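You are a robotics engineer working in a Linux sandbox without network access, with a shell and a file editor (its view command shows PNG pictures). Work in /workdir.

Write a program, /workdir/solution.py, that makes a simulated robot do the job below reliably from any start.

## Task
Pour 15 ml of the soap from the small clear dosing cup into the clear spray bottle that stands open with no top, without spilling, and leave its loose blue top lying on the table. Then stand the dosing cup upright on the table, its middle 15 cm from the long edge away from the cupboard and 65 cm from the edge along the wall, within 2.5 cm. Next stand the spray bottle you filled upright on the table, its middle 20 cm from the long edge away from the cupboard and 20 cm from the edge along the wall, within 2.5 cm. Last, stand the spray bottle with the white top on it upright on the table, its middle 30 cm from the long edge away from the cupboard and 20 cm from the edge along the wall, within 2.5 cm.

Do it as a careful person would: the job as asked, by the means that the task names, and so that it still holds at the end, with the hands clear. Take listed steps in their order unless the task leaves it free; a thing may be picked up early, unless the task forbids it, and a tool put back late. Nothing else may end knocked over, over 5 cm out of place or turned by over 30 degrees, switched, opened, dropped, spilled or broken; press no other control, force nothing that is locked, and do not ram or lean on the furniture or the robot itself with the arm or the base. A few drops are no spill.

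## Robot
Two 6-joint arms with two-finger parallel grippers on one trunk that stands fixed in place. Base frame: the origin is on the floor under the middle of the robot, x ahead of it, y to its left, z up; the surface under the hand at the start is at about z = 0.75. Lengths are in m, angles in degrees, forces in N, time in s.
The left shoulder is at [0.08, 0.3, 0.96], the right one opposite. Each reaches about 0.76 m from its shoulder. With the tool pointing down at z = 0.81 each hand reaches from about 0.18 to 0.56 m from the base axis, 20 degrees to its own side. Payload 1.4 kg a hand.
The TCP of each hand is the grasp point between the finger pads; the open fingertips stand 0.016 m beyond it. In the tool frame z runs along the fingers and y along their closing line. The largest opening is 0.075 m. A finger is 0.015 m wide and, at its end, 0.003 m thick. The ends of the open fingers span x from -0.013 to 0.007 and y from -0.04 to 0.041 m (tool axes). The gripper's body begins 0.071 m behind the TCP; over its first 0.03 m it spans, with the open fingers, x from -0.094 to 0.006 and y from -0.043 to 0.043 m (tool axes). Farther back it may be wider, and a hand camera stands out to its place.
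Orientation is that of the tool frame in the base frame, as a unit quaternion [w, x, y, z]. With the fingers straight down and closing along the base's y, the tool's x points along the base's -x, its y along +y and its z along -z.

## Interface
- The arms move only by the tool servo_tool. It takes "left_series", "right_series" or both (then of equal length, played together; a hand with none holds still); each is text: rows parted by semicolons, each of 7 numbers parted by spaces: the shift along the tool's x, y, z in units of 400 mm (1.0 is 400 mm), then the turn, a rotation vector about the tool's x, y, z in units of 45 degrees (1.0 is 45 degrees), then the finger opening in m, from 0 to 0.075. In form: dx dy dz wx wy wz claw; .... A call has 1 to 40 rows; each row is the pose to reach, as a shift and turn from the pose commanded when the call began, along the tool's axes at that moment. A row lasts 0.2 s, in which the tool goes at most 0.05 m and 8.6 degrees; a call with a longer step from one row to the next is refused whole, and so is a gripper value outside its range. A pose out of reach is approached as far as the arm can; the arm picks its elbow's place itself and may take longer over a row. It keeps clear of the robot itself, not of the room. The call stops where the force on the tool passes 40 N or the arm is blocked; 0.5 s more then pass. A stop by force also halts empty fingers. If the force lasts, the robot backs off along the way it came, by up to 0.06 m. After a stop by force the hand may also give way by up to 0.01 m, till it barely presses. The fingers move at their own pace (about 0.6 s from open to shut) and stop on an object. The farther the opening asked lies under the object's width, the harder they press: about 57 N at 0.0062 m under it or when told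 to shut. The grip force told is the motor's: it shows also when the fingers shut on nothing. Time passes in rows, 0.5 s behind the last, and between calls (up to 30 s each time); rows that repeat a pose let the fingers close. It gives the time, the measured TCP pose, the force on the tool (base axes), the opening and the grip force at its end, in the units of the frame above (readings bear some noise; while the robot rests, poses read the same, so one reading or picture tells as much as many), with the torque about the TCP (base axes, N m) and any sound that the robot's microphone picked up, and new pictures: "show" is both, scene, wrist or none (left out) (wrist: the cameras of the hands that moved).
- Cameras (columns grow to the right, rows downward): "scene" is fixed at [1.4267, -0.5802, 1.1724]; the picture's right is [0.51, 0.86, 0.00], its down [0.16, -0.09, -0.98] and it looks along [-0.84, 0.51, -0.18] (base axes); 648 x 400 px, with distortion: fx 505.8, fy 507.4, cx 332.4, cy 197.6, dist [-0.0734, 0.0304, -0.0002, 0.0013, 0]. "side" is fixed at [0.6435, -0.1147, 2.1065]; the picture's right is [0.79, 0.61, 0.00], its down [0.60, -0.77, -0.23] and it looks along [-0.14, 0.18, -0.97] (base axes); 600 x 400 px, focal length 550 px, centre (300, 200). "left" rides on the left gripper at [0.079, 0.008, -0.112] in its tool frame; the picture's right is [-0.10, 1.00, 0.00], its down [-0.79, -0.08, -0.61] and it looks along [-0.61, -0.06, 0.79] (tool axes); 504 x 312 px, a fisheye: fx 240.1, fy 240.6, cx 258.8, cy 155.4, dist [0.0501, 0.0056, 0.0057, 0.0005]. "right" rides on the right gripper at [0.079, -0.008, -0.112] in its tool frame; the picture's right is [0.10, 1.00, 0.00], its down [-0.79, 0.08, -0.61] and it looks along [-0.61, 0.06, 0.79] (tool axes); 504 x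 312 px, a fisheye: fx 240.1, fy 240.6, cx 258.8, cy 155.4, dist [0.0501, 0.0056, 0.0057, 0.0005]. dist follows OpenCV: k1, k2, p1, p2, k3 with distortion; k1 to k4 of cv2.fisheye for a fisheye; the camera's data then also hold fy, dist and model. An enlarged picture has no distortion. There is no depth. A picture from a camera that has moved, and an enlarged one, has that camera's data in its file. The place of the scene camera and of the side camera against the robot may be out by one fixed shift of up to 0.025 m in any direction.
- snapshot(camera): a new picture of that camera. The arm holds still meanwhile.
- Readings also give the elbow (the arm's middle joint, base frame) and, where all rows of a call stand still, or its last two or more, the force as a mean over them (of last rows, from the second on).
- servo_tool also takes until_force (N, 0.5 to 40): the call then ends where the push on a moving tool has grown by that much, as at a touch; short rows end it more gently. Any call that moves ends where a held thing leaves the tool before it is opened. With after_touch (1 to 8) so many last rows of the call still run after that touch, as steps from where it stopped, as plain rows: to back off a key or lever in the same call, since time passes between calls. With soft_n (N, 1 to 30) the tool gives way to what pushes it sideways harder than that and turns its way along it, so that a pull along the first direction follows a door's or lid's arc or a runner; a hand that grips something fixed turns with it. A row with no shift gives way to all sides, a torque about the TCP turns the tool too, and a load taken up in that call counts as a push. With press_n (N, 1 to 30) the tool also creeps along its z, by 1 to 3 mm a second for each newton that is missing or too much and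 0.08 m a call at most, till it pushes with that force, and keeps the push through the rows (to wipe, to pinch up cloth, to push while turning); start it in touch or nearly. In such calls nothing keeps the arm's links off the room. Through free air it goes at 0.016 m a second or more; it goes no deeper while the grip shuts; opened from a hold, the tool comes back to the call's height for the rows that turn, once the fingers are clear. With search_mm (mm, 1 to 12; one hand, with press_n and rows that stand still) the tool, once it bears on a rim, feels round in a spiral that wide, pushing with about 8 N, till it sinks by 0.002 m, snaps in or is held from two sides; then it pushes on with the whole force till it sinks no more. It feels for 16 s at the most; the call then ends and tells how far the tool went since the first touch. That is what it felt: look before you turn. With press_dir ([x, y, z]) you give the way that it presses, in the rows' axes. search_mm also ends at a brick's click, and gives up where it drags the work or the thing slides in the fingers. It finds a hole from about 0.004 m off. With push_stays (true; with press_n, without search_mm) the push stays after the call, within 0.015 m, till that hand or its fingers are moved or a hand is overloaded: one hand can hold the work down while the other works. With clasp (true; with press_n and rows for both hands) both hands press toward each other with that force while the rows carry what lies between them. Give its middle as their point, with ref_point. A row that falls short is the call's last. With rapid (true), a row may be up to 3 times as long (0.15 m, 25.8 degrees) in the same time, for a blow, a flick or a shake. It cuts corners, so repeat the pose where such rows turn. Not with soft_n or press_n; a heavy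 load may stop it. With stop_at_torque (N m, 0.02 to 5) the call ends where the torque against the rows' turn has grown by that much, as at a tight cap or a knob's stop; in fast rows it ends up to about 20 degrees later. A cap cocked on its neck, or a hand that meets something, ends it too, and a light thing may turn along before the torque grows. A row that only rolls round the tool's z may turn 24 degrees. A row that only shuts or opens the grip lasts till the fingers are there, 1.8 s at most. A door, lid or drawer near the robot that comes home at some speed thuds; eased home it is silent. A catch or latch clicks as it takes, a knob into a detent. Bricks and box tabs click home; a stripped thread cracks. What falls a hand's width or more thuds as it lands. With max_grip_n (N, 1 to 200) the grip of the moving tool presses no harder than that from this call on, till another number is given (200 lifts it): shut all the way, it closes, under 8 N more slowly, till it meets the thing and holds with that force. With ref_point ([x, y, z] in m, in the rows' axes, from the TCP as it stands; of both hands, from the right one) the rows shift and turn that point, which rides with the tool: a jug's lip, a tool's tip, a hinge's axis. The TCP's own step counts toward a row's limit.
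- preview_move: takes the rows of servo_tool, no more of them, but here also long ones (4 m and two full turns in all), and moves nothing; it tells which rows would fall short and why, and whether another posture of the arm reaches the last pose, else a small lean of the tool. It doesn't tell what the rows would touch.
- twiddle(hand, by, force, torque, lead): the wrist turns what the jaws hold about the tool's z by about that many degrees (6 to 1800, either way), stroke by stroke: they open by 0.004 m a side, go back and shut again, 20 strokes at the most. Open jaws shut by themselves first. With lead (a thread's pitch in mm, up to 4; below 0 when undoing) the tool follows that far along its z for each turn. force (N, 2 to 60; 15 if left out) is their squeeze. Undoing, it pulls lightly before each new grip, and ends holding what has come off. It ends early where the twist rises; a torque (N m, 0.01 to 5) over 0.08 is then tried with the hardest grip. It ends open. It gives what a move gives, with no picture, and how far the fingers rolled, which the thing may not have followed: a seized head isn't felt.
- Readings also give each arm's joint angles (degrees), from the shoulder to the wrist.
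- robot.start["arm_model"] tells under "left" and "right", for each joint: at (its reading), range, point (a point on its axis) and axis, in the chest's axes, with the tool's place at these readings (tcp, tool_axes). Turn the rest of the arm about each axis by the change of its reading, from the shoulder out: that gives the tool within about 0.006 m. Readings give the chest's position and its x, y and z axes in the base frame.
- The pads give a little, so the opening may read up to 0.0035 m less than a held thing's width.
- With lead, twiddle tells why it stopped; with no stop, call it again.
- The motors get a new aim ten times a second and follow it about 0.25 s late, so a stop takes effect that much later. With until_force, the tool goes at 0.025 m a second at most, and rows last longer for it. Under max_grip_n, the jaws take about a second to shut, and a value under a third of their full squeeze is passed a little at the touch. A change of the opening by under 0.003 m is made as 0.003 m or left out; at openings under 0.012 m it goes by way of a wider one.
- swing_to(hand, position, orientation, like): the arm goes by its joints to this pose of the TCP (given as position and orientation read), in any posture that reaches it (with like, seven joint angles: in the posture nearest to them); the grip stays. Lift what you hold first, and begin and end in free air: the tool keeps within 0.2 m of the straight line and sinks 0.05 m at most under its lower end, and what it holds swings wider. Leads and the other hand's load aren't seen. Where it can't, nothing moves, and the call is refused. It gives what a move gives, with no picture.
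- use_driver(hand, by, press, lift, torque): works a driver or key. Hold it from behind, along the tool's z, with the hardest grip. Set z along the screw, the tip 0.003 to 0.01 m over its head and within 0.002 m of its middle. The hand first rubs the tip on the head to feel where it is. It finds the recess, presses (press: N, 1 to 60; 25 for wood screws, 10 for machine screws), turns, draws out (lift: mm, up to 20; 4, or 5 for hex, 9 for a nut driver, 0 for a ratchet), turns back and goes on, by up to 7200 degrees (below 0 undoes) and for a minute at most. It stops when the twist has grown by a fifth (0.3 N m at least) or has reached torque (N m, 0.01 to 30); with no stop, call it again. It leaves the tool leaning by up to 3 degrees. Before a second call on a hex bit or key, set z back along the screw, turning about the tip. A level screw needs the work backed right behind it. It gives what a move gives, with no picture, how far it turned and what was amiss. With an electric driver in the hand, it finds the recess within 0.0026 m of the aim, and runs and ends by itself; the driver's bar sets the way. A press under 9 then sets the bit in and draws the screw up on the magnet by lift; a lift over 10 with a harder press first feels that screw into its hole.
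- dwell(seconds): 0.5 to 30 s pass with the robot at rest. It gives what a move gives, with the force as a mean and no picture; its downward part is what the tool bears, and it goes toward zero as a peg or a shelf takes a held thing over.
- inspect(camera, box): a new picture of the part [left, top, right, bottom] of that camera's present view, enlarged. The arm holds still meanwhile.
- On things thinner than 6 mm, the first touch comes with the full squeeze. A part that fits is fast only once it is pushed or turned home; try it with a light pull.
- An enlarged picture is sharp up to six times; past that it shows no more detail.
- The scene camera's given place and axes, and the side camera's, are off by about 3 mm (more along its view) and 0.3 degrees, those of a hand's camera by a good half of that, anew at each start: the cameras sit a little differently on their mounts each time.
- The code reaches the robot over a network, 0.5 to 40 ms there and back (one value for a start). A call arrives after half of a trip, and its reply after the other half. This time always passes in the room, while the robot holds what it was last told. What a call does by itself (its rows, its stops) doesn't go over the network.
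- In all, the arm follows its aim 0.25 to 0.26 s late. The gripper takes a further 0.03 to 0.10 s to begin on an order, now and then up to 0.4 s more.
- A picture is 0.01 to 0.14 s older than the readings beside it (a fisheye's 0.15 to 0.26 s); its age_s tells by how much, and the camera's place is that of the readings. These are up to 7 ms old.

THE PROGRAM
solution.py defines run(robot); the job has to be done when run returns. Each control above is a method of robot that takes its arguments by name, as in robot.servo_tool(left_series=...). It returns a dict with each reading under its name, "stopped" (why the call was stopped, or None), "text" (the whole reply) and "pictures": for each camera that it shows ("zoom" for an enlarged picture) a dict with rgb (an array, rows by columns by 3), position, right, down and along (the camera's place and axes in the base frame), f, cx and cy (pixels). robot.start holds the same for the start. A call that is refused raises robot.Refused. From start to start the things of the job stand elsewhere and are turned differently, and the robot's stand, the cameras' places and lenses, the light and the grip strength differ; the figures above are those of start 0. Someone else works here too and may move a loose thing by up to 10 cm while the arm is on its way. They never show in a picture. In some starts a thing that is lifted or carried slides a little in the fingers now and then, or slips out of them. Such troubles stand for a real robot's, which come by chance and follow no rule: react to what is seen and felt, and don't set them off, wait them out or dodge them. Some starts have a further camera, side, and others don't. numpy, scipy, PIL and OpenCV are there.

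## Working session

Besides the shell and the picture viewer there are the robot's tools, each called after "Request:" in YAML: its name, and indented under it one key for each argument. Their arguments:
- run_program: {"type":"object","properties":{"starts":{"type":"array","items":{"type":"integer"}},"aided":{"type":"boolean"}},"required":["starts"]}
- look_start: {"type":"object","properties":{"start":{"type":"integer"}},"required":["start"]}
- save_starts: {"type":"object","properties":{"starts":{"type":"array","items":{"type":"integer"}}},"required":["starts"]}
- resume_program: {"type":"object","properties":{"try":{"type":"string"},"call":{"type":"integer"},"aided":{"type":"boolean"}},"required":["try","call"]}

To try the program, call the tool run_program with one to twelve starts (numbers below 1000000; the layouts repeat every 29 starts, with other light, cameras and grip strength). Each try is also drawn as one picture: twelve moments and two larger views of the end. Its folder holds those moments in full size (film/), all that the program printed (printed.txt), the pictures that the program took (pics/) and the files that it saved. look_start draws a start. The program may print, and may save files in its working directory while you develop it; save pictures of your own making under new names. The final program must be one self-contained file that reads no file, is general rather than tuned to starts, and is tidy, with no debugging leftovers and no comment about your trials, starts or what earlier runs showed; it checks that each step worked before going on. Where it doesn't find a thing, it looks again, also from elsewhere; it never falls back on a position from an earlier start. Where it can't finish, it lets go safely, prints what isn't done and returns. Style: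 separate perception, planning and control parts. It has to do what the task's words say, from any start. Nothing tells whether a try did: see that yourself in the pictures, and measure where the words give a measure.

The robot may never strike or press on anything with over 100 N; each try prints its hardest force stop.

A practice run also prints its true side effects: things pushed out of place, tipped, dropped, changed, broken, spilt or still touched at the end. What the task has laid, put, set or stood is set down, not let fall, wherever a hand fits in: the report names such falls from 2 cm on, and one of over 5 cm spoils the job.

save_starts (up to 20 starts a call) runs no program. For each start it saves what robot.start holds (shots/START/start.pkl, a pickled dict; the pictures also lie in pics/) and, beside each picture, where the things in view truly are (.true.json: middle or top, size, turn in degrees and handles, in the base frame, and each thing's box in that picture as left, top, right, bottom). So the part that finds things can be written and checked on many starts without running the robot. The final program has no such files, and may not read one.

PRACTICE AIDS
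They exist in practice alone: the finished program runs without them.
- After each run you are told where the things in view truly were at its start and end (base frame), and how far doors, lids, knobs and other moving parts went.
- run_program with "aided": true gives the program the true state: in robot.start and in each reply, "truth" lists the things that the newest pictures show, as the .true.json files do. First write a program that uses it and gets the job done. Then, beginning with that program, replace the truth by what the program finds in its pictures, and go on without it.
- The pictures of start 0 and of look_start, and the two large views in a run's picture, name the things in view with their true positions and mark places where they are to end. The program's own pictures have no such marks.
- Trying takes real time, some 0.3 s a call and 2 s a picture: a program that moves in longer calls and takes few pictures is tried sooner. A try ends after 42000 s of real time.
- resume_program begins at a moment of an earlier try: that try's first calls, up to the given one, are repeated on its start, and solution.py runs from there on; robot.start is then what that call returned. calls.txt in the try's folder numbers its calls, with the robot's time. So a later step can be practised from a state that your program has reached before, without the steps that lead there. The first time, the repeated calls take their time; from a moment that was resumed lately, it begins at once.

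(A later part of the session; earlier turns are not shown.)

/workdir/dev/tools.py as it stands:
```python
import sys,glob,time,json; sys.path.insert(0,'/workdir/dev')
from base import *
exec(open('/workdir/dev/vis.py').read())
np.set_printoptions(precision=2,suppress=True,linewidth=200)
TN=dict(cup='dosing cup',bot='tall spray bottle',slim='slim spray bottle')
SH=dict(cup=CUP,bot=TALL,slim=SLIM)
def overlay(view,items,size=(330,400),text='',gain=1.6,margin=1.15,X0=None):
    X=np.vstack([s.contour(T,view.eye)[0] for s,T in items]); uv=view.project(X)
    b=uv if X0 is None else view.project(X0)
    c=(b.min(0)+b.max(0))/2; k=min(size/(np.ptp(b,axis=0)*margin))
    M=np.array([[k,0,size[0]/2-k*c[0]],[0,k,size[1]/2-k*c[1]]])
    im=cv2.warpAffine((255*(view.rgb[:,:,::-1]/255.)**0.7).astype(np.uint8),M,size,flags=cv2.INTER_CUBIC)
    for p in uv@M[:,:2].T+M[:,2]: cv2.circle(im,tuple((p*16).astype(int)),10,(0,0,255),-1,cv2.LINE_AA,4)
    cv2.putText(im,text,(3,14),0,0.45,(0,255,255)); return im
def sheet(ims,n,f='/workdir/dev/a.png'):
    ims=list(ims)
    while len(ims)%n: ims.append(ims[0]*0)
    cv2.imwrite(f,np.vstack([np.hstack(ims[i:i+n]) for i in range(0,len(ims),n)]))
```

```bash
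cd /workdir && cat src/4_planning.py
```

```text
# ---------------------------------------------------------------------------------------------------
# Planning
# ---------------------------------------------------------------------------------------------------

LIP = np.array([CUP.radius, 0.0, CUP.height])  # in the frame of a cup that pours along its x
CURL = 0.004  # soap curls back under the lip by so much
CLING = 9.5 * DEG  # soap needs so much more tilt to run off than to reach the lip
EASY = 0.5  # a plan that costs more is worth moving a thing for

Plan = namedtuple('Plan', 'cost choice')
NO_PLAN = Plan(np.inf, None)


def cheapest(plans):
    return min([NO_PLAN, *plans], key=lambda plan: plan.cost)


def chosen(plan, purpose):
    if plan.cost == np.inf:
        raise Trouble(f'there is no clear way to {purpose}')
    return plan.choice


def penalty(margin, comfort):
    """Nothing for a comfortable margin, 1 for none, and infinite beyond."""
    return np.where(margin >= 0, np.maximum(1 - margin / comfort, 0) ** 2, np.inf)


def strain(arm, way):
    """The cost of a way of the hand for bringing joints near their limits or the elbow near straight."""
    q, model = arm.joints(way), arm.model
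    margins = np.minimum((q - model.low) / DEG - [5, 5, 24, 5, 8, 10], (model.high - q) / DEG - [5, 5, 8, 5, 8, 10])
    return penalty(margins.min(-2), np.array([10, 10, 25, 15, 40, 12])).sum(-1)


def opening_for(shape):
    return min(2 * shape.radius + 0.026, MAX_OPENING)


def hand_axes(heading, pitch):
    """The tool's axes with level jaws, pointing along the heading and down by the pitch."""
    return rot(UP * heading) @ rot([0, np.pi / 2 + pitch, 0])


def hold_for(shape, pitch):
    """The thing's pose in the tool frame when it is taken from the side."""
    return inv(pose(UP * shape.grip_height, hand_axes(0, pitch)))


def approach(hand):
    """The way to a grasp: over the table with the thing in the hand camera's view, before it, and at it."""
    heading = heading_of(hand[:3, 2])
    over = np.r_[hand[:2, 3], TABLE_Z + 0.17] - 0.09 * direction(heading)
    return [pose(over, hand_axes(heading, 55 * DEG)), hand @ pose([0, 0, -0.065]), hand]


def lookout(model, heading):
    """A pose close to the arm's base and above the things, from which the hand's camera looks out."""
    return pose(np.r_[model.points[0, :2], TABLE_Z + 0.19] + 0.27 * direction(heading), hand_axes(heading, 55 * DEG))


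def retreat(arm):
    """Waypoints to the arm's lookout: backward from between the things as far as needed, and up."""
    home = lookout(arm.model, 0)
    for distance in (0.05, 0.1) if arm.pose[2, 3] < home[2, 3] - 0.07 else ():
        back = arm.pose @ pose([0, 0, -distance])
        waypoints = [back, raised(back, home[2, 3]), home]
        if np.isfinite(arm.joints(through(waypoints, 0.02, 5 * DEG))).all():
            return waypoints
    return [raised(arm.pose, home[2, 3] - 0.03), home]


class Pour(namedtuple('Pour', 'bottle heading spin')):
    """A way to pour: toward the heading, with the hand turned by spin about the cup's axis."""

    def cup(self, tilt, gap):
        """The cup's pose at a tilt, with its wall the gap above the bottle's rim."""
        slope = np.pi / 2 - tilt - np.arctan2(CUP.radius - CUP.radius_at(0), CUP.height)
        overhang = OPEN_BOTTLE.radius_at(OPEN_BOTTLE.height) + CURL
        height = OPEN_BOTTLE.height + gap + np.clip(overhang * np.tan(slope), 0, CUP.height)
        lip = apply(self.bottle, UP * height) + CURL * direction(self.heading)
        return pose(lip, rot(UP * self.heading) @ rot([0, tilt, 0])) @ pose(-LIP, rot(UP * self.spin))

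    def sweep(self, tilts, gaps):
        """The cup's poses from one tilt and gap to another."""
        count = int(np.ptp(tilts) / (6 * DEG)) + 2
        return np.array([self.cup(*stage) for stage in zip(np.linspace(*tilts, count), np.linspace(*gaps, count))])

    @property
    def lip(self):
        return rot(UP * -self.spin) @ LIP


def brimming_tilt(amount):
    """The tilt at which this amount of soap stands level with the cup's lip."""
    step = 0.0004
    x, z = np.meshgrid(np.arange(-CUP.radius, CUP.radius, step), np.arange(CUP.floor + step / 2, CUP.height, step))
    cells = 2e6 * step ** 2 * np.sqrt(np.maximum(CUP.bore_at(z) ** 2 - x ** 2, 0)).ravel()
    tilts = np.arctan2(CUP.height - z, CUP.bore_at(CUP.height) - x).ravel()
    order = np.argsort(-tilts)
    return np.interp(max(amount, 0.1), cells[order].cumsum(), tilts[order])


class Planner:
    """Weighs the arms' moves among things that stand at the given poses."""

    def __init__(self, room, poses):
        self.room, self.poses = room, poses
        self.things = {shape: shape.spheres(T) for shape, T in poses.items()}

    def supposing(self, shape, place):
        return Planner(self.room, {**self.poses, shape: pose(place)})

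    def without(self, shape):
        return Planner(self.room, {other: T for other, T in self.poses.items() if other is not shape})

    def crowding(self, way, spheres, comfort, target=None):
        """The cost of taking the spheres along the way for coming near things, clutter and the wall."""
        centres, radii = apply(way, spheres[:, :3]).reshape(-1, 3), np.tile(spheres[:, 3], len(way))
        cost = penalty(np.min(-apply(inv(self.room.table), centres)[:, 1] - radii), 0.05)
        for shape, others in self.things.items():
            gap = np.min(cdist(centres, others[:, :3]) - others[:, 3] - radii[:, None])
            cost += penalty(gap - 0.002, 0.005 if shape is target else comfort)
        clutter = self.room.clutter
        near = ((clutter > centres.min(0) - 0.05) & (clutter < centres.max(0) + 0.05)).all(1)
        return cost + min(penalty(np.min(cdist(centres, clutter[near]) - radii[:, None], initial=1), 0.02), 3)

    def stand(self, arm, shape, place, hold):
        """How the thing should be turned at a place for the hand to get to it and away from it."""
        stands = pose(place, rot(UP * np.arange(0, 360, 8)[:, None] * DEG))
        hands = stands @ inv(hold)
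        in_reach = strain(arm, hands[:, None]) < np.inf
        there, spheres, plans = self.supposing(shape, place), hand_spheres(opening_for(shape)), []
        for stand, hand in zip(stands[in_reach], hands[in_reach]):
            way = through(approach(hand), 0.02, np.pi)
            height = np.min(apply(hand, spheres[:, :3])[:, 2] - spheres[:, 3]) - TABLE_Z
            slant = 1 - np.cos(heading_of(hand[:3, 2]) - heading_of(place - arm.model.points[0]))
            cost = strain(arm, way) + there.crowding(way, spheres, 0.025, shape)
            plans.append(Plan(cost + penalty(height, 0.015) + 0.2 * slant, stand))
        return cheapest(plans)

    def put(self, arm, shape, place, hold):
        cost, stand = self.stand(arm, shape, place, hold)
        return Plan(cost + self.without(shape).crowding(pose([place]), shape.spheres(np.eye(4)), 0.02), stand)

    def route(self, arm, goal):
        """Waypoints for carrying the arm's load to the goal, as direct and as low as the things allow."""
        start, spheres = arm.pose, np.vstack([hand_spheres(arm.width), arm.load.spheres(arm.hold)])
        turn = rotvec(goal[:3, :3] @ start[:3, :3].T)
        middle = pose((start[:3, 3] + goal[:3, 3]) / 2, rot(turn / 2) @ start[:3, :3])
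        aside = direction(heading_of(goal[:3, 3] - start[:3, 3]) + np.pi / 2)
        plans = []
        for lift, detour in itertools.product(np.arange(0, 0.19, 0.03), np.arange(-0.15, 0.16, 0.05)):
            level = min(start[2, 3], goal[2, 3]) + lift
            waypoints = [raised(T, level) for T in (start, pose(aside * detour) @ middle, goal)] + [goal]
            way = through([start, *waypoints], 0.012, 5 * DEG)
            far = np.minimum(norm(way[:, :2, 3] - start[:2, 3]), norm(way[:, :2, 3] - goal[:2, 3])) > 0.03
            cost = min(self.crowding(way, spheres, 0.015), 10) + 4 * lift + abs(detour)
            cost += 2 * self.crowding(way[far], spheres, 0.04) if far.any() else 0
            if np.isfinite(arm.joints(way)).all():
                plans.append(Plan(cost + min(strain(arm, way), 5), waypoints))
        return cheapest(plans)

    def pour(self, arm, hold, first, last):
        """The best way to pour into the bottle, given the brimming tilts before and after."""
        bottle, spheres, plans = self.poses[OPEN_BOTTLE], hand_spheres(CUP.width), []
        outward, inward = heading_of(bottle[:3, 3] - arm.model.points[0]), arm.model.inward
        others = self.without(OPEN_BOTTLE)
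        for across, spin in itertools.product(range(55, 116, 10), (35, 45, 55)):
            pour = Pour(bottle, outward + inward * across * DEG, -inward * spin * DEG)
            running = pour.sweep((first, last + CLING + 4 * DEG), (0.006, 0.006)) @ inv(hold)
            way = np.concatenate([pour.sweep((0, first), (0.03, 0.03)) @ inv(hold), running])
            cost = strain(arm, way) + self.crowding(way, spheres, 0.02, OPEN_BOTTLE)
            cost += others.crowding(way, CUP.spheres(hold), 0.02)
            # The wrist's play tips over where its yaw passes the middle, which must not happen over the bottle.
            cost += penalty(np.abs(arm.joints(running)[:, 4] - np.pi / 2).min(), 12 * DEG)
            plans.append(Plan(cost + ((across - 85) / 100) ** 2 + ((spin - 45) / 50) ** 2, pour))
        return cheapest(plans)

    def grasp(self, shape, use):
        """The arm and the hand's pose for taking a thing; use tells what a hold will then cost the arm."""
        plans = []
        for arm, pitch in itertools.product(self.room.arms, range(25, 51, 5)):
            hold = hold_for(shape, pitch * DEG)
            cost, stand = self.stand(arm, shape, self.poses[shape][:3, 3], hold)
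            if cost < np.inf:
                plans.append(Plan(cost + use(arm, hold) + ((pitch - 39) / 30) ** 2, (arm, stand @ inv(hold))))
        return cheapest(plans)

    def carry(self, shape, place):
        return self.grasp(shape, lambda arm, hold: self.put(arm, shape, place, hold).cost)

    def dosing(self, fill, amount):
        """The grasp of the cup for pouring this amount, with the bottle in plain view of the scene camera."""
        rest, eye, goal = self.without(CUP), self.room.scene.pose[:3, 3], self.room.place(*GOALS[CUP])
        tilts = brimming_tilt(fill), brimming_tilt(fill - amount)
        cost, choice = self.grasp(CUP, lambda arm, hold: rest.pour(arm, hold, *tilts).cost
                                  + min(rest.put(arm, CUP, goal, hold).cost, 2))
        bottle, other = self.things[OPEN_BOTTLE], self.things[CAPPED_BOTTLE]
        apart = cdist(unit(bottle[:, :3] - eye), unit(other[:, :3] - eye)).min() * norm(bottle[0, :3] - eye)
        return Plan(cost + 3 * penalty(apart, 0.06), choice)

    def spots(self, near):
        """Places in the middle of the table where a thing may stand for a while, the nearest first."""
        grid = itertools.product(np.arange(0.08, 0.33, 0.06), np.arange(0.33, 0.72, 0.06))
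        return sorted((self.room.place(*where) for where in grid), key=lambda spot: norm(spot - near))

    def rearrangement(self, shapes, step):
        """Which thing to stand where, so that the step (a function of a planner) becomes easy."""
        plans = []
        for shape in shapes:
            for spot in self.spots(self.poses[shape][:3, 3]):
                cost = step(self.supposing(shape, spot)).cost
                if cost < cheapest(plans).cost:
                    plans.append(Plan(cost + self.carry(shape, spot).cost / 3, (shape, spot)))
                if cheapest(plans).cost < EASY / 2:
                    return cheapest(plans)
        return cheapest(plans)
```

```bash
cd /workdir && cat src/5_control.py src/6_job.py
```

```text
# ---------------------------------------------------------------------------------------------------
# Control
# ---------------------------------------------------------------------------------------------------

CARRY_HEIGHT = 0.03
UNKNOWN = scatter(0.015, 3 * DEG)  # how far off a hand may be before it has seen anything
PLAY = scatter(0.005, 2 * DEG)  # how far it may jump by the play in its joints


class Arm:
    """One arm, moved and read in the room frame."""

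    def __init__(self, robot, side):
        self.robot, self.side = robot, side
        self.model = ArmModel(robot.start, side)
        self.note(robot.start)
        self.command, self.opening = self.reading, MAX_OPENING
        self.friction, self.sag = np.array([0.2, 0.65, 0.35, 0.35, 0.42, 0.27]) * DEG, np.zeros(6)
        self.shift, self.twist, self.doubt = np.eye(4), np.eye(4), UNKNOWN
        self.load = self.hold = None
        self.camera = Camera(robot, side, lambda: self.pose)

    def note(self, reply):
        R = Rotation.from_quat(np.roll(reply[f'{self.side}_orientation'], -1)).as_matrix()
        self.reading, self.width = pose(reply[f'{self.side}_position'], R), reply[f'{self.side}_gripper_width']

    @property
    def pose(self):
        return self.shift @ self.reading @ self.twist

    @property
    def load_pose(self):
        return self.pose @ self.hold

    @property
    def holding(self):
        return self.load is not None and self.opening == 0 and self.width > 0.01

    @property
    def spheres(self):
        links = self.model.spheres(np.nan_to_num(self.model.joints(self.reading)))
        return np.vstack([carried(self.shift, links), carried(self.pose, hand_spheres(self.width))])

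    def joints(self, T):
        return self.model.joints(inv(self.shift) @ T @ inv(self.twist))

    def learn(self, shape, expected, found):
        """Correct the hand's pose by a fit, as a Kalman filter does. Tells whether the fit was believable.

        The fit is of the load as a fixed camera sees it, or of a standing thing as the hand's camera does.
        """
        wrist, surprise = apply(self.pose, WRIST), discrepancy(shape, expected, found)
        H = np.eye(6)
        H[:3, 3:] = np.cross(np.eye(3), apply(expected, shape.middle) - wrist).T
        for doubt in [self.doubt] + [self.doubt + PLAY] * int(found.score > 0.75):
            weights = inv(H @ doubt @ H.T + found.doubt)
            if surprise @ weights @ surprise < 30:
                gain = doubt @ H.T @ weights
                step = gain @ surprise * (1 if shape is self.load else -1)
                seen = pose(step[:3]) @ turn_about(wrist, step[3:]) @ self.pose
                self.twist = turn_about(WRIST, rotvec(self.reading[:3, :3].T @ seen[:3, :3]))
                self.shift = pose(apply(seen, WRIST) - apply(self.reading, WRIST))
                self.doubt = doubt - gain @ H @ doubt
                return True
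        return False

    def play(self, commands, **options):
        commands = through([self.command, *commands], 0.045, 8 * DEG)
        for first in range(0, len(commands), 40):
            part = commands[first:first + 40]
            steps = inv(self.command) @ part
            rows = np.hstack([steps[:, :3, 3] / 0.4, rotvec(steps[:, :3, :3]) / (45 * DEG)])
            series = '; '.join(' '.join(f'{v:.6f}' for v in (*row, self.opening)) for row in rows)
            reply = self.robot.servo_tool(**{f'{self.side}_series': series}, **options)
            self.note(reply)
            self.command = self.reading if reply['stopped'] else part[-1]
            if reply['stopped']:
                raise Trouble(f"the {self.side} arm was stopped: {reply['stopped']}")

    def follow(self, way, free=True):
        """Go through the poses, leading each joint by what its friction holds it back.

        A move through free air also serves to learn that lead better.
        """
        goals, change = self.joints(way), inv(self.pose) @ way[-1]
        if not np.isfinite(goals).all():
            raise Trouble(f'the {self.side} arm does not reach that far')
        length, turn = norm(change[:3, 3]), norm(rotvec(change[:3, :3]))
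        self.doubt = self.doubt + scatter(0.0002 + 0.02 * length + 0.002 * turn, 0.001 + 0.1 * length + 0.04 * turn)
        mark, sense, aims = self.model.joints(self.reading), np.zeros(6), []
        for q in goals:
            moving = np.abs(q - mark) > 0.1 * DEG
            sense, mark = np.where(moving, np.sign(q - mark), sense), np.where(moving, q, mark)
            aims.append(q + self.sag + sense * self.friction)
        self.play(self.model.tool(np.array(aims)))
        miss = np.nan_to_num(goals[-1] - self.model.joints(self.reading))
        if free and np.abs(miss).max() > 2 * DEG:
            self.command = self.model.tool(aims[-1] - miss)
        elif free:
            lesson = 0.07 * np.clip(miss, -0.6 * DEG, 0.6 * DEG)
            self.sag, self.friction = self.sag + lesson * np.abs(sense), self.friction + lesson * sense

    def move(self, *waypoints, step=0.025, within=0.01):
        """Go through the waypoints, and make sure of the last."""
        goal = waypoints[-1]
        for attempt in range(4):
            self.follow(through([self.pose, *waypoints], step, 6 * DEG, eased=True))
            miss, waypoints = norm(goal[:3, 3] - self.pose[:3, 3]), [goal]
            if miss < within:
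                return
            if attempt and miss > within + 0.007:
                raise Trouble(f'the {self.side} arm is held back')

    def grip(self, opening, **options):
        self.opening = opening
        self.play([self.command] * 4, **options)

    def wait(self, seconds):
        self.note(self.robot.dwell(seconds=seconds))


class Handler:
    """Takes up, carries and stands things, guided by the cameras."""

    def __init__(self, robot):
        self.arms = [Arm(robot, side) for side in ('right', 'left')]
        self.room = Room(robot, self.arms)

    @property
    def planner(self):
        return Planner(self.room, self.room.poses)

    def sight(self, arm, shape, reach):
        """Correct the hand's pose by its camera's fit of a standing thing. Gives the fit, or None."""
        found = self.room.measure(arm.camera, shape, self.room.poses[shape], reach, 3 * DEG)
        return found if found and arm.learn(shape, self.room.poses[shape], found) else None

    def track(self, arm, reach):
        """Correct the hand's pose by a fixed camera's fit of its load. Tells whether one shows it."""
        self.check_hold(arm)
        for camera in self.room.cameras:
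            found = self.room.measure(camera, arm.load, arm.load_pose, reach, 3 * DEG)
            if found and arm.learn(arm.load, arm.load_pose, found):
                return True
        return False

    def check_hold(self, arm, anew=False):
        """See that the load is in the fingers, and whether it has slid."""
        found = arm.holding and self.room.measure(arm.camera, arm.load, arm.load_pose, 0.02, 3 * DEG)
        if not found:
            raise Trouble(f'the {arm.load.name} does not sit in the {arm.side} hand')
        slide = discrepancy(arm.load, arm.load_pose, found)
        if anew or slide @ inv(found.doubt) @ slide > 25:
            arm.hold = inv(arm.pose) @ align(arm.load_pose, found.pose) @ arm.load_pose

    def take(self, shape, arm, hand):
        over, near, _ = approach(hand)
        grasp = inv(self.room.poses[shape]) @ np.array([near, hand])
        arm.opening = MAX_OPENING
        arm.move(over)
        if max(self.room.update().values(), default=0) > 0.01:
            raise Trouble('a thing has been moved')
        near, hand = self.room.poses[shape] @ grasp
        for reach, waypoints, within in ((0.055, [near], 0.006), (0.02, [near, hand], 0.004), (0.012, [hand], 0.002)):
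            if not self.sight(arm, shape, reach):
                raise Trouble(f'the {shape.name} is not where it was')
            arm.opening = opening_for(shape)
            arm.move(*waypoints, step=0.015, within=within)
        arm.load, arm.hold = shape, inv(arm.pose) @ self.room.poses.pop(shape)
        arm.hold = arm.hold @ pose(0 * UP, rot(UP * heading_of(arm.pose[:3, 2])))
        arm.grip(0, max_grip_n=shape.grip_force)
        self.check_hold(arm, anew=True)
        arm.move(pose(UP * CARRY_HEIGHT) @ arm.pose, step=0.008, within=0.005)
        self.track(arm, 0.012)

    def travel(self, arm, T):
        """Carry the arm's load to the pose."""
        arm.move(*chosen(self.planner.route(arm, T @ inv(arm.hold)), f'carry the {arm.load.name}'))

    def put(self, arm, place):
        shape = arm.load
        stand = chosen(self.planner.put(arm, shape, place, arm.hold), f'stand the {shape.name}')
        self.travel(arm, pose(UP * CARRY_HEIGHT) @ stand)
        self.track(arm, 0.035)
        arm.move(pose(UP * 0.006) @ stand @ inv(arm.hold), step=0.008, within=0.003)
        self.touch_down(arm)
        arm.grip(opening_for(shape))
        self.room.poses[shape], arm.load = pose(place), None
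        self.park(arm)

    def touch_down(self, arm):
        """Lower the load in small steps till it is seen to sink no more."""
        height = self.room.height_of(arm.load, arm.load_pose)
        for _ in range(4):
            arm.follow(between(arm.pose, pose(UP * -0.005) @ arm.pose, 0.002, DEG), free=False)
            before, height = height, self.room.height_of(arm.load, arm.load_pose)
            if height > before - 0.0022 or height < -0.008:
                return

    def park(self, arm):
        arm.move(*retreat(arm))

    def let_go(self, arm):
        """Stand what the arm holds at a free place nearby, and take the hand away."""
        if arm.holding:
            below, planner = np.r_[arm.load_pose[:2, 3], TABLE_Z], self.planner
            plans = [Plan(planner.put(arm, arm.load, spot, arm.hold).cost + norm(spot - below), spot)
                     for spot in [below, *planner.spots(below)]]
            self.put(arm, chosen(cheapest(plans), f'stand the {arm.load.name}'))
        else:
            arm.grip(arm.opening or MAX_OPENING)
            arm.load, arm.doubt = None, UNKNOWN
            self.park(arm)

    def survey(self):
        """Clear the hands and find everything, with the hands' cameras if the fixed ones do not."""
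        room = self.room
        for arm in self.arms:
            self.let_go(arm)
        room.survey()
        for arm, turn in itertools.product(self.arms, (20, 50)):
            if room.missing() or room.table is None:
                arm.move(lookout(arm.model, arm.model.inward * turn * DEG))
                for shape in room.poses:
                    self.sight(arm, shape, 0.06)
                room.search(arm.camera, 3 * DEG)
                self.park(arm)
        if room.missing() or room.table is None:
            raise Trouble(f"the {room.missing()[0].name if room.missing() else 'table'} is not found standing")
        room.update()


class Doser:
    """Pours from the cup in an arm's hand, watching the lip and the level in the bottle."""

    def __init__(self, handler, arm):
        self.handler, self.room, self.arm, self.bottle = handler, handler.room, arm, None

    def centre_on_mouth(self):
        """Shift the scene camera so that it shows the bottle's mouth exactly where the room has it."""
        found, scene = self.see_bottle(), self.room.scene
        mouth, seen = (apply(T, UP * OPEN_BOTTLE.height) for T in (self.room.poses[OPEN_BOTTLE], found.pose))
        ray = unit(seen - found.view.eye)
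        shift = pose(np.cross(ray, np.cross(ray, seen - mouth)))
        scene.mount, self.bottle = shift @ scene.mount, shift @ found.pose

    def see_bottle(self):
        found = self.room.measure(self.room.scene, OPEN_BOTTLE, self.room.poses[OPEN_BOTTLE], 0.006, UPRIGHT)
        if not found:
            raise Trouble('the open spray bottle is not where it was')
        return found

    def watch(self, reach):
        """Correct the cup's pose against the bottle, and tell the amount in the bottle."""
        found = self.see_bottle()
        moved = discrepancy(OPEN_BOTTLE, self.bottle, found)
        if moved @ inv(found.doubt) @ moved > 40:
            raise Trouble('the open spray bottle has moved')
        tracked = self.handler.track(self.arm, reach)
        if not (self.handler.sight(self.arm, OPEN_BOTTLE, reach) or tracked):
            raise Trouble('the cup is not seen over the bottle')
        return soap_amount(found._replace(pose=self.bottle), OPEN_BOTTLE)

    def tip(self, cups, turn):
        self.arm.follow(through([self.arm.pose, *cups @ inv(self.arm.hold)], 0.008, turn))

    def pour(self, fill, before):
        """Pour till the bottle holds the dose, given what is in the cup and in the bottle."""
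        arm, first, last = self.arm, brimming_tilt(fill), brimming_tilt(fill + before - DOSE)
        pour = chosen(self.handler.planner.pour(arm, arm.hold, first, last), 'pour')
        back = pose(-0.02 * direction(pour.heading))  # from there the hand's camera sees the mouth
        self.handler.travel(arm, back @ pour.cup(0, 0.03))
        self.handler.check_hold(arm)
        self.centre_on_mouth()
        tilt = first - 10 * DEG
        try:
            self.tip(back @ pour.sweep((0, tilt), (0.03, 0.03)), 3 * DEG)
            self.watch(0.04)
            tilt = first
            arm.move(back @ pour.cup(tilt, 0.02) @ inv(arm.hold), step=0.008)
            self.watch(0.012)
            tilt = first + 3 * DEG
            arm.move(pour.cup(tilt, 0.007) @ inv(arm.hold), step=0.008, within=0.002)
            while True:
                poured = self.watch(0.01)
                level = brimming_tilt(fill + before - poured)
                if poured > DOSE - 0.5:
                    return
                if tilt > level + CLING + 7 * DEG:
                    raise Trouble('no more soap arrives in the bottle')
                tilt += np.clip(0.7 * (last - level), 0.6 * DEG, 3.5 * DEG)
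                self.tip(pour.cup(tilt, 0.006)[None], 0.4 * DEG)
                arm.wait(2)
        finally:
            if arm.holding:
                self.withdraw(pour, tilt)

    def withdraw(self, pour, tilt):
        """Let the last drop fall into the mouth, then lift the cup and bring it upright."""
        lip, less = apply(self.arm.load_pose, pour.lip), tilt - 15 * DEG
        cups = pour.sweep((tilt, less), (0.006, 0.009))
        self.tip(pose(lip - apply(cups[0], pour.lip)) @ cups[1:], 2 * DEG)
        self.arm.wait(2)
        self.tip(pour.sweep((less, 0), (0.03, 0.03)), 4 * DEG)


# ---------------------------------------------------------------------------------------------------
# The job
# ---------------------------------------------------------------------------------------------------

class Job:
    """The task's steps. Each looks at how things stand first, so that it can be taken up again."""

    def __init__(self, robot):
        self.robot, self.handler = robot, Handler(robot)
        self.room, self.surveyed, self.placed = self.handler.room, False, []

    def look(self):
        unseen = self.room.poses.keys() - self.room.update().keys()
        if unseen:
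            raise Trouble(f'the {unseen.pop().name} is not where it was')

    def amount_in(self, shape):
        found = self.room.measure(self.room.scene, shape, self.room.poses[shape], 0.006, UPRIGHT)
        if not found:
            raise Trouble(f'the level in the {shape.name} is not seen')
        return soap_amount(found, shape)

    def prepare(self, step, purpose):
        """Plan a step, after standing a thing elsewhere if the step would be awkward as things are."""
        plan = step(self.handler.planner)
        if plan.cost > EASY:
            loose = [shape for shape in (OPEN_BOTTLE, CUP, CAPPED_BOTTLE) if shape not in self.placed]
            cost, choice = self.handler.planner.rearrangement(loose, step)
            if cost + EASY / 2 < plan.cost:
                self.carry(*choice, *self.handler.planner.carry(*choice).choice)
                plan = step(self.handler.planner)
        return chosen(plan, purpose)

    def carry(self, shape, place, arm, hand):
        self.handler.take(shape, arm, hand)
        self.handler.put(arm, place)
        self.look()

    def dose(self):
        fill, poured = self.amount_in(CUP), self.amount_in(OPEN_BOTTLE)
        if poured > DOSE - 1:
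            return
        if fill < 1:
            raise Trouble('no soap is seen in the cup')
        arm, hand = self.prepare(lambda planner: planner.dosing(fill, DOSE - poured), 'pour')
        self.handler.take(CUP, arm, hand)
        Doser(self.handler, arm).pour(fill, poured)
        self.handler.put(arm, self.room.place(*GOALS[CUP]))
        self.look()
        self.amount_in(CUP)
        if self.amount_in(OPEN_BOTTLE) < DOSE - 1:
            raise Trouble('the bottle holds too little')

    def stand(self, shape):
        goal = self.room.place(*GOALS[shape])
        for tolerance in (0.014, 0.014, 0.018):
            if norm(self.room.poses[shape][:3, 3] - goal) < tolerance:
                self.placed.append(shape)
                return
            self.carry(shape, goal, *self.prepare(lambda planner: planner.carry(shape, goal), f'move the {shape.name}'))
        raise Trouble(f'the {shape.name} keeps missing its place')

    def attempt(self, step, *args):
        """Take a step, starting over with a new survey after trouble. Tells whether it got done."""
        for _ in range(6):
            try:
                if not self.surveyed:
                    self.handler.survey()
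                    self.surveyed = True
                step(*args)
                return True
            except (Trouble, self.robot.Refused) as trouble:
                print(f'Starting over: {trouble}.')
                self.surveyed = False
        return False

    def give_up(self):
        for arm in self.handler.arms:
            try:
                self.handler.let_go(arm)
            except (Trouble, self.robot.Refused) as trouble:
                print(f'The {arm.side} hand is not clear: {trouble}.')


def run(robot):
    job = Job(robot)
    steps = [(f'pouring {DOSE:.0f} ml into the open spray bottle', job.dose)]
    steps += [(f'standing the {shape.name} at its place', job.stand, shape) for shape in SHAPES]
    steps += steps[1:]  # things may have been moved meanwhile
    for number, (_, *step) in enumerate(steps):
        if not job.attempt(*step):
            job.give_up()
            print('Not done:', '; '.join(what for what, *_ in steps[number:max(number + 1, 4)]))
            return
    print('Done.')
```

```bash
cd /workdir && cat dev/build.sh dev/trace.py dev/lib.py dev/show.py dev/fake.py
```

```text
#!/bin/bash
# build.sh [final|noside]
cd /workdir; cat src/*.py > solution.py
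[ "$1" = final ] && exit
echo "_NO_SIDE = $([ "$1" = noside ] && echo True || echo False)" >> solution.py; cat dev/trace.py >> solution.py
python3 -c "import solution" && rm -rf __pycache__


# ======== development trace (not part of the final file) ========
import pickle as _pk, time as _tm, traceback as _tb
np.set_printoptions(precision=1, suppress=True, linewidth=200)
_TN = {CUP: 'dosing cup', OPEN_BOTTLE: 'tall spray bottle', CAPPED_BOTTLE: 'slim spray bottle'}
_SN = {CUP: 'cup', OPEN_BOTTLE: 'bot', CAPPED_BOTTLE: 'slim'}
_S = dict(n=0, t=0, truth={}, cam='', fits=[], views=[], calls=[]); _LOG = []
def _p(*a): _LOG.append('%6.1f ' % _S['t'] + ' '.join(str(x) for x in a))
class _Robot:
    def __init__(s, r):
        s.r, s.start, s.Refused = r, dict(r.start), r.Refused
        if _NO_SIDE: s.start['pictures'] = {k: v for k, v in r.start['pictures'].items() if k != 'side'}
        _S['truth'].update({t['name']: t for t in r.start.get('truth', [])})
    def __getattr__(s, name):
        def call(**kw):
            r = getattr(s.r, name)(**kw)
            _S['t'] = r.get('time', _S['t']); _S['truth'].update({t['name']: t for t in r.get('truth') or []})
            if name == 'inspect': _S['n'] += 1; _S['cam'] = kw['camera']
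            else: _S['calls'].append((name, kw, {k: v for k, v in r.items() if k != 'pictures'}))
            if r['stopped']: _p('STOPPED', r['stopped'])
            for k in r:
                if 'sound' in k or 'heard' in k: _p('SOUND', r[k])
            return r
        return call
def _wrap(owner, name, after=None, before=None):
    f = owner[name] if isinstance(owner, dict) else getattr(owner, name, None)
    if f is None: return
    def g(*a, **k):
        if before: before(*a, **k)
        r = f(*a, **k)
        if after: after(r, *a, **k)
        return r
    owner.__setitem__(name, g) if isinstance(owner, dict) else setattr(owner, name, g)
def _view(v, cam, *a): v.n, v.cam = _S['n'], cam.name; _S['views'].append((v.n, v.cam, v.eye.copy(), v.axes.copy()))
def _fit(F, view, shape, expected, reach, lean, *a):
    if not hasattr(view, 'n'): return
    d = apply(F.pose, shape.middle) - apply(expected, shape.middle)
    _S['fits'].append((view.n, view.cam, _SN[shape], expected, reach, lean, F.pose, F.score, view.eye.copy(), view.axes.copy(), view.blinds))
    _p('   #%d %-5s %-4s %.2f vis %.2f' % (view.n, view.cam, _SN[shape], F.score, len(view.contour(shape, F.pose)[0]) / len(shape.contour(F.pose, view.eye)[0])), d * 1e3, rotvec(align(expected, F.pose)[:3, :3]) / DEG)
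def _true(shape, T):
    t = _S['truth'].get(_TN[shape])
    if not t: return ''
    return 'vs truth %s tilt %.1f/%s' % ((apply(T, UP * t['size'][2] / 2) - t['centre']) * 1e3, tilt_of(T) / DEG, t['tilt'])
def _pre(arm, *a): _S['before'] = arm.pose
def _corr(ok, arm, *a):
    _p('  learn', ok, (arm.pose[:3, 3] - _S['before'][:3, 3]) * 1e3, 'shift', np.round(arm.shift[:3, 3] * 1e3), 'twist', rotvec(arm.twist[:3, :3]) / DEG,
       *((_true(arm.load, arm.load_pose),) if arm.load else ()))
def _follow(_, arm, way, free=True):
    r = _S['calls'][-1][2]
    _p('  move', arm.side, len(way), 'to', np.round(way[-1][:3, 3] * 1e3), 'miss', (arm.pose[:3, 3] - way[-1][:3, 3]) * 1e3, 'q', np.round(arm.joints(arm.pose) / DEG), 'F', np.round(r[arm.side + '_force']), 'w %.1f' % (arm.width * 1e3))
_wrap(Camera, 'enlarge', _view); _wrap(globals(), 'fit', _fit); _wrap(Arm, 'learn', _corr, _pre); _wrap(Arm, 'follow', _follow)
_wrap(globals(), 'soap_amount', lambda r, F, sh, *a: _p('      soap', _SN[sh], F.view.cam, '%.2f ml' % r))
_wrap(globals(), 'find_table', lambda T, v: _p('table', None if T is None else (T[:3, 3] * 1e3, round(heading_of(T[:3, 0]) / DEG, 2))))
def _chosen(p, why):
    _p(' plan', why, '%.2f' % p.cost)
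    if isinstance(p.choice, Pour): _G['pour'] = p.choice
_G = {}
_wrap(globals(), 'chosen', before=_chosen)
_wrap(Room, 'height_of', lambda h, room, sh, T: _p('  height %.1f' % (h * 1e3), _S['truth'].get(_TN[sh], {}).get('foot_top_z'), _S['truth'].get(_TN[sh], {}).get('tilt')))
_wrap(Room, 'update', lambda m, room, *a: _p('update', *['%s %s %s' % (_SN[s], T[:2, 3] * 1e3, _true(s, T)) for s, T in room.poses.items()], 'clutter', len(room.clutter)))
def _watch(ml, d, *a):
    pour, C = _G['pour'], d.arm.load_pose; R = rot(-UP * pour.heading); rel = apply(C, pour.lip) - apply(pour.bottle, UP * OPEN_BOTTLE.height); extra = ()
    if _S['truth']:
        c, b = (_S['truth'][_TN[s]] for s in (CUP, OPEN_BOTTLE))
        extra = ('true', R @ (rel + np.subtract(c['centre'], b['centre']) - apply(C, CUP.middle) + apply(pour.bottle, OPEN_BOTTLE.middle)), c['tilt'])
    _p(' WATCH lip', R @ rel * 1e3, 'tilt %.1f ml %.2f' % (tilt_of(C) / DEG, ml), *[x * 1e3 if isinstance(x, np.ndarray) else x for x in extra])
_wrap(Doser, 'watch', _watch)
for _n in ('take', 'put', 'park', 'survey', 'let_go'):
    _wrap(Handler, _n, before=lambda *a, _n=_n, **k: _p(_n.upper(), *[_SN[x] for x in a if isinstance(x, Shape)]))
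_wrap(Trouble, '__init__', before=lambda s, *a: _p('TROUBLE', *a))
_run = run
def run(robot):
    t0, c0 = _tm.time(), _tm.process_time()
    try: _run(_Robot(robot))
    except Exception: _p(_tb.format_exc()); print(_tb.format_exc()[-600:])
    open('trace.txt', 'w').write('\n'.join(_LOG) + '\n'); _pk.dump(_S, open('trace.pkl', 'wb'))
    print('pictures', _S['n'], 'real %.0f cpu %.0f' % (_tm.time() - t0, _tm.process_time() - c0), [l for l in _LOG if 'TROUBLE' in l])
import sys,glob,time,json,pickle
for _f in sorted(glob.glob('/workdir/src/*.py')): exec(compile(open(_f).read(),_f,'exec'))
np.set_printoptions(precision=2,suppress=True,linewidth=200)
TN={CUP:'dosing cup',OPEN_BOTTLE:'tall spray bottle',CAPPED_BOTTLE:'slim spray bottle'}
_s=open('/workdir/dev/tools.py').read(); exec(_s[_s.index('def overlay'):])
def shot(i):
    s=pickle.load(open(f'/workdir/shots/{i}/start.pkl','rb')); T={}
    for f in glob.glob(f'/workdir/shots/{i}/pics/*.true.json'):
        for t in json.load(open(f))['things']: T[t['name']]=t
    return s,T
def plain_view(p):
    p=dict(p)
    if 'dist' in p:
        K=np.array([[p['f'],0,p['cx']],[0,p['fy'],p['cy']],[0,0,1]]); K2=K.copy(); K2[1,1]=p['f']
        m=cv2.initUndistortRectifyMap(K,p['dist'],None,K2,p['rgb'].shape[1::-1],cv2.CV_32FC1); p['rgb']=cv2.remap(p['rgb'],*m,cv2.INTER_CUBIC)
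    return View(p,camera_pose(p))
SN={'cup':CUP,'bot':OPEN_BOTTLE,'slim':CAPPED_BOTTLE}
class Run:
    def __init__(s,d):
        s.d=sorted(glob.glob(f'/workdir/runs/{d}'))[-1]; s.S=pickle.load(open(s.d+'/trace.pkl','rb'))
        s.files=sorted(glob.glob(s.d+'/pics/*_zoom.png'),key=lambda f:int(f.split('/')[-1].split('_')[0]))
    def view(s,n):
        f=s.files[n-1]; p=json.load(open(f[:-3]+'json')); p['rgb']=cv2.imread(f)[:,:,::-1]
        _,cam,eye,axes=s.S['views'][n-1]; v=View(p,pose(eye,axes)); v.cam=cam; v.n=n; return v
    def fits(s,n): return [f for f in s.S['fits'] if f[0]==n]
    def show(s,n,size=(400,440),**k):
        F=s.fits(n); return overlay(s.view(n),[(SN[f[2]],f[6]) for f in F],size,'#%d '%n+' '.join('%s %.2f'%(f[2],f[7]) for f in F),**k)
def crop(v,X,size=(400,330),txt=''):
    b=v.project(X); c=(b.min(0)+b.max(0))/2; k=min(size/np.ptp(b,axis=0))
    M=np.array([[k,0,size[0]/2-k*c[0]],[0,k,size[1]/2-k*c[1]]])
    a=cv2.warpAffine((255*(v.rgb[:,:,::-1]/255.)**0.65).astype(np.uint8),M,size,flags=cv2.INTER_CUBIC); cv2.putText(a,txt,(3,14),0,.45,(0,255,255)); return a
def ball(c,r): return c+r*np.vstack([np.eye(3),-np.eye(3)])
def reading(r,side): return pose(r[side+'_position'],Rotation.from_quat(np.roll(r[side+'_orientation'],-1)).as_matrix())
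from lib import *
r=Run(sys.argv[1]); ims=[r.show(int(n)) for n in sys.argv[2:]]; sheet(ims,min(4,len(ims)))
"""Offline stand-in: kinematics only, fits come from the truth. usage: fake.py [-v] layouts..."""
import sys,glob
exec(open('/workdir/dev/lib.py').read())
V='-v' in sys.argv
class Fake:
    class Refused(Exception): pass
    def __init__(s,i,hook=None):
        s.start,s.T=shot(i); s.hook=hook
        s.P={sh:pose([*s.T[TN[sh]]['centre'][:2],.75]) for sh in SHAPES}
        s.cmd={a:reading(s.start,a) for a in ('left','right')}; s.read=dict(s.cmd); s.w={a:.075 for a in s.cmd}; s.held={}
        s.M={a:ArmModel(s.start,a) for a in s.cmd}; s.q={a:s.M[a].joints(s.cmd[a]) for a in s.cmd}
        s.ml={CUP:23.2,OPEN_BOTTLE:0.}; s.t=0; s.n=0; s.gap=(1,''); s.log=[]; s.spill=0
        s.table=pose(np.array(s.T['table top']['top'])+[-0.47,0.625,0])
        s.views=[plain_view(s.start['pictures'][k]) for k in ('scene','side') if k in s.start['pictures']]
        s.clutter=_find_clutter(s.views,s.table,s.P)
        s.clutter=s.clutter[np.min([norm(s.clutter[:,:2]-T[:2,3]) for T in s.P.values()],0)>.05]
    def reply(s):
        r={'stopped':None,'time':s.t}
        for a,T in s.read.items():
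            r[a+'_position']=T[:3,3]; r[a+'_orientation']=np.roll(Rotation.from_matrix(T[:3,:3]).as_quat(),1); r[a+'_gripper_width']=s.w[a]; r[a+'_force']=[0,0,0]
        return r
    def step(s,dt):
        s.t+=dt
        C=s.P[CUP]
        while s.ml[CUP]>0.2 and tilt_of(C)>40*DEG and tilt_of(C)>np.interp(s.ml[CUP],_A,_B)+8.5*DEG:
            s.ml[CUP]-=.1
            ring=apply(C,revolve([(CUP.radius,CUP.height)])[0]); lip=ring[ring[:,2].argmin()]
            if norm(lip[:2]-s.P[OPEN_BOTTLE][:2,3])<.01: s.ml[OPEN_BOTTLE]+=.1
            else: s.spill+=.1
        if s.hook: s.hook(s)
    def dwell(s,seconds): s.step(seconds); return s.reply()
    def servo_tool(s,**kw):
        for a in s.cmd:
            if a+'_series' not in kw: continue
            rows=np.array([[float(x) for x in r.split()] for r in kw[a+'_series'].split(';')]); base=s.cmd[a]; assert len(rows)<=40
            for r in rows:
                T=base@pose(r[:3]*.4,rot(r[3:6]*45*DEG)); d=inv(s.cmd[a])@T
                assert norm(d[:3,3])<=.05 and norm(rotvec(d[:3,:3]))<=8.6*DEG
                s.cmd[a]=T; q=s.M[a].joints(T); assert np.isfinite(q).all(); q=np.clip(q,s.M[a].low,s.M[a].high); fr=np.array([.2,.65,.35,.35,.42,.27])*DEG
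                s.q[a]=np.clip(s.q[a],q-fr,q+fr); T=s.read[a]=s.M[a].tool(s.q[a])
                if r[6]>0:
                    s.w[a]=r[6]
                    if a in s.held:
                        sh,_=s.held.pop(a); s.log.append('%s z%.0f'%(sh.name[:4],(s.P[sh][2,3]-.75)*1e3)); s.P[sh]=pose([*s.P[sh][:2,3],.75])
                elif a not in s.held:
                    s.w[a]=0
                    for sh,P in s.P.items():
                        if norm(apply(P,UP*sh.grip_height)-T[:3,3])<.02: s.held[a]=(sh,inv(T)@P)
                if a in s.held: sh,h=s.held[a]; s.P[sh]=T@h; s.P[sh][2,3]=max(s.P[sh][2,3],.75); s.w[a]=sh.width
                H=carried(T,hand_spheres(s.w[a])); mine=s.held.get(a,[None])[0]
                if mine: H=np.vstack([H,mine.spheres(s.P[mine])])
                s.gap=min(s.gap,((H[:,2]-H[:,3]).min()-.75+(.02 if mine else 0),'table t%.0f'%s.t))
                for sh,P in s.P.items():
                    if sh is mine or (mine is CUP and sh is OPEN_BOTTLE and tilt_of(s.P[CUP])>.5): continue
                    O=sh.spheres(P); s.gap=min(s.gap,((cdist(H[:,:3],O[:,:3])-O[:,3]-H[:,3:]).min(),sh.name[:4]+' t%.0f'%s.t))
                if len(s.clutter): s.gap=min(s.gap,((cdist(H[:,:3],s.clutter)-H[:,3:]).min(),'clutter t%.0f'%s.t))
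                s.step(.2)
        s.step(.5); return s.reply()
_A=np.linspace(.1,40,40); _B=np.array([brimming_tilt(a) for a in _A])
class FV:
    def __init__(s,c): s.eye=c.pose[:3,3]; s.cam=c
def _fitof(view,shape):
    T=R.P[shape]; d=np.r_[0.015*(apply(T,shape.middle)-view.eye),0,0,0]
    return Fit(T,.9,np.outer(d,d)+scatter(.0004,.9*DEG),view)
def _enl(c,*a): R.n+=1; return FV(c)
Camera.enlarge=_enl
def _ov(c,z): R.n+=1 if z==1 else 7; return FV(c)
Camera.overview=_ov
def fit(view,shape,expected,reach,lean):
    F=_fitof(view,shape); d=apply(F.pose,shape.middle)-apply(expected,shape.middle)
    ok=norm(d)<1.3*reach+.003 and np.arccos(min(1,F.pose[:3,2]@expected[:3,2]))<3*lean+3*DEG
    return F._replace(pose=align(expected,F.pose)@expected) if ok else F._replace(pose=expected,score=.3)
def likely_places(view,shape): return [np.r_[R.P[shape][:2,3],.75]]
def find_table(v): return R.table
_find_clutter=find_clutter
def find_clutter(*a): return R.clutter
def soap_amount(F,sh): return R.ml[sh]
_ch=chosen
def chosen(p,why):
    if V: print('  %5.1f plan'%R.t,why,'%.2f'%p.cost,'cpu %.1f'%(time.process_time()-c0))
    R.worst=max(getattr(R,'worst',(0,'')),(round(float(p.cost),2),why)); return _ch(p,why)
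def go(i,hook=None):
    global R,c0
    R=Fake(i,hook); c0=time.process_time(); print('%2d'%i,end=' '); 
    import io,contextlib; b=io.StringIO()
    with (contextlib.nullcontext() if V else contextlib.redirect_stdout(b)): run(R)
    print(b.getvalue().replace('\n',' '),'t %.0f pics %d cpu %.0f ml %.1f spill %.1f'%(R.t,R.n,time.process_time()-c0,R.ml[OPEN_BOTTLE],R.spill),
      np.round([1e3*norm(R.P[s][:3,3]-apply(R.table,[GOALS[s][0],-GOALS[s][1],0])) for s in SHAPES]),'gap %.0f %s'%(R.gap[0]*1e3,R.gap[1]),getattr(R,'worst',''),' '.join(R.log),flush=True)
if __name__=='__main__':
    for i in [int(a) for a in sys.argv[1:] if a!='-v'] or range(29): go(i)
```

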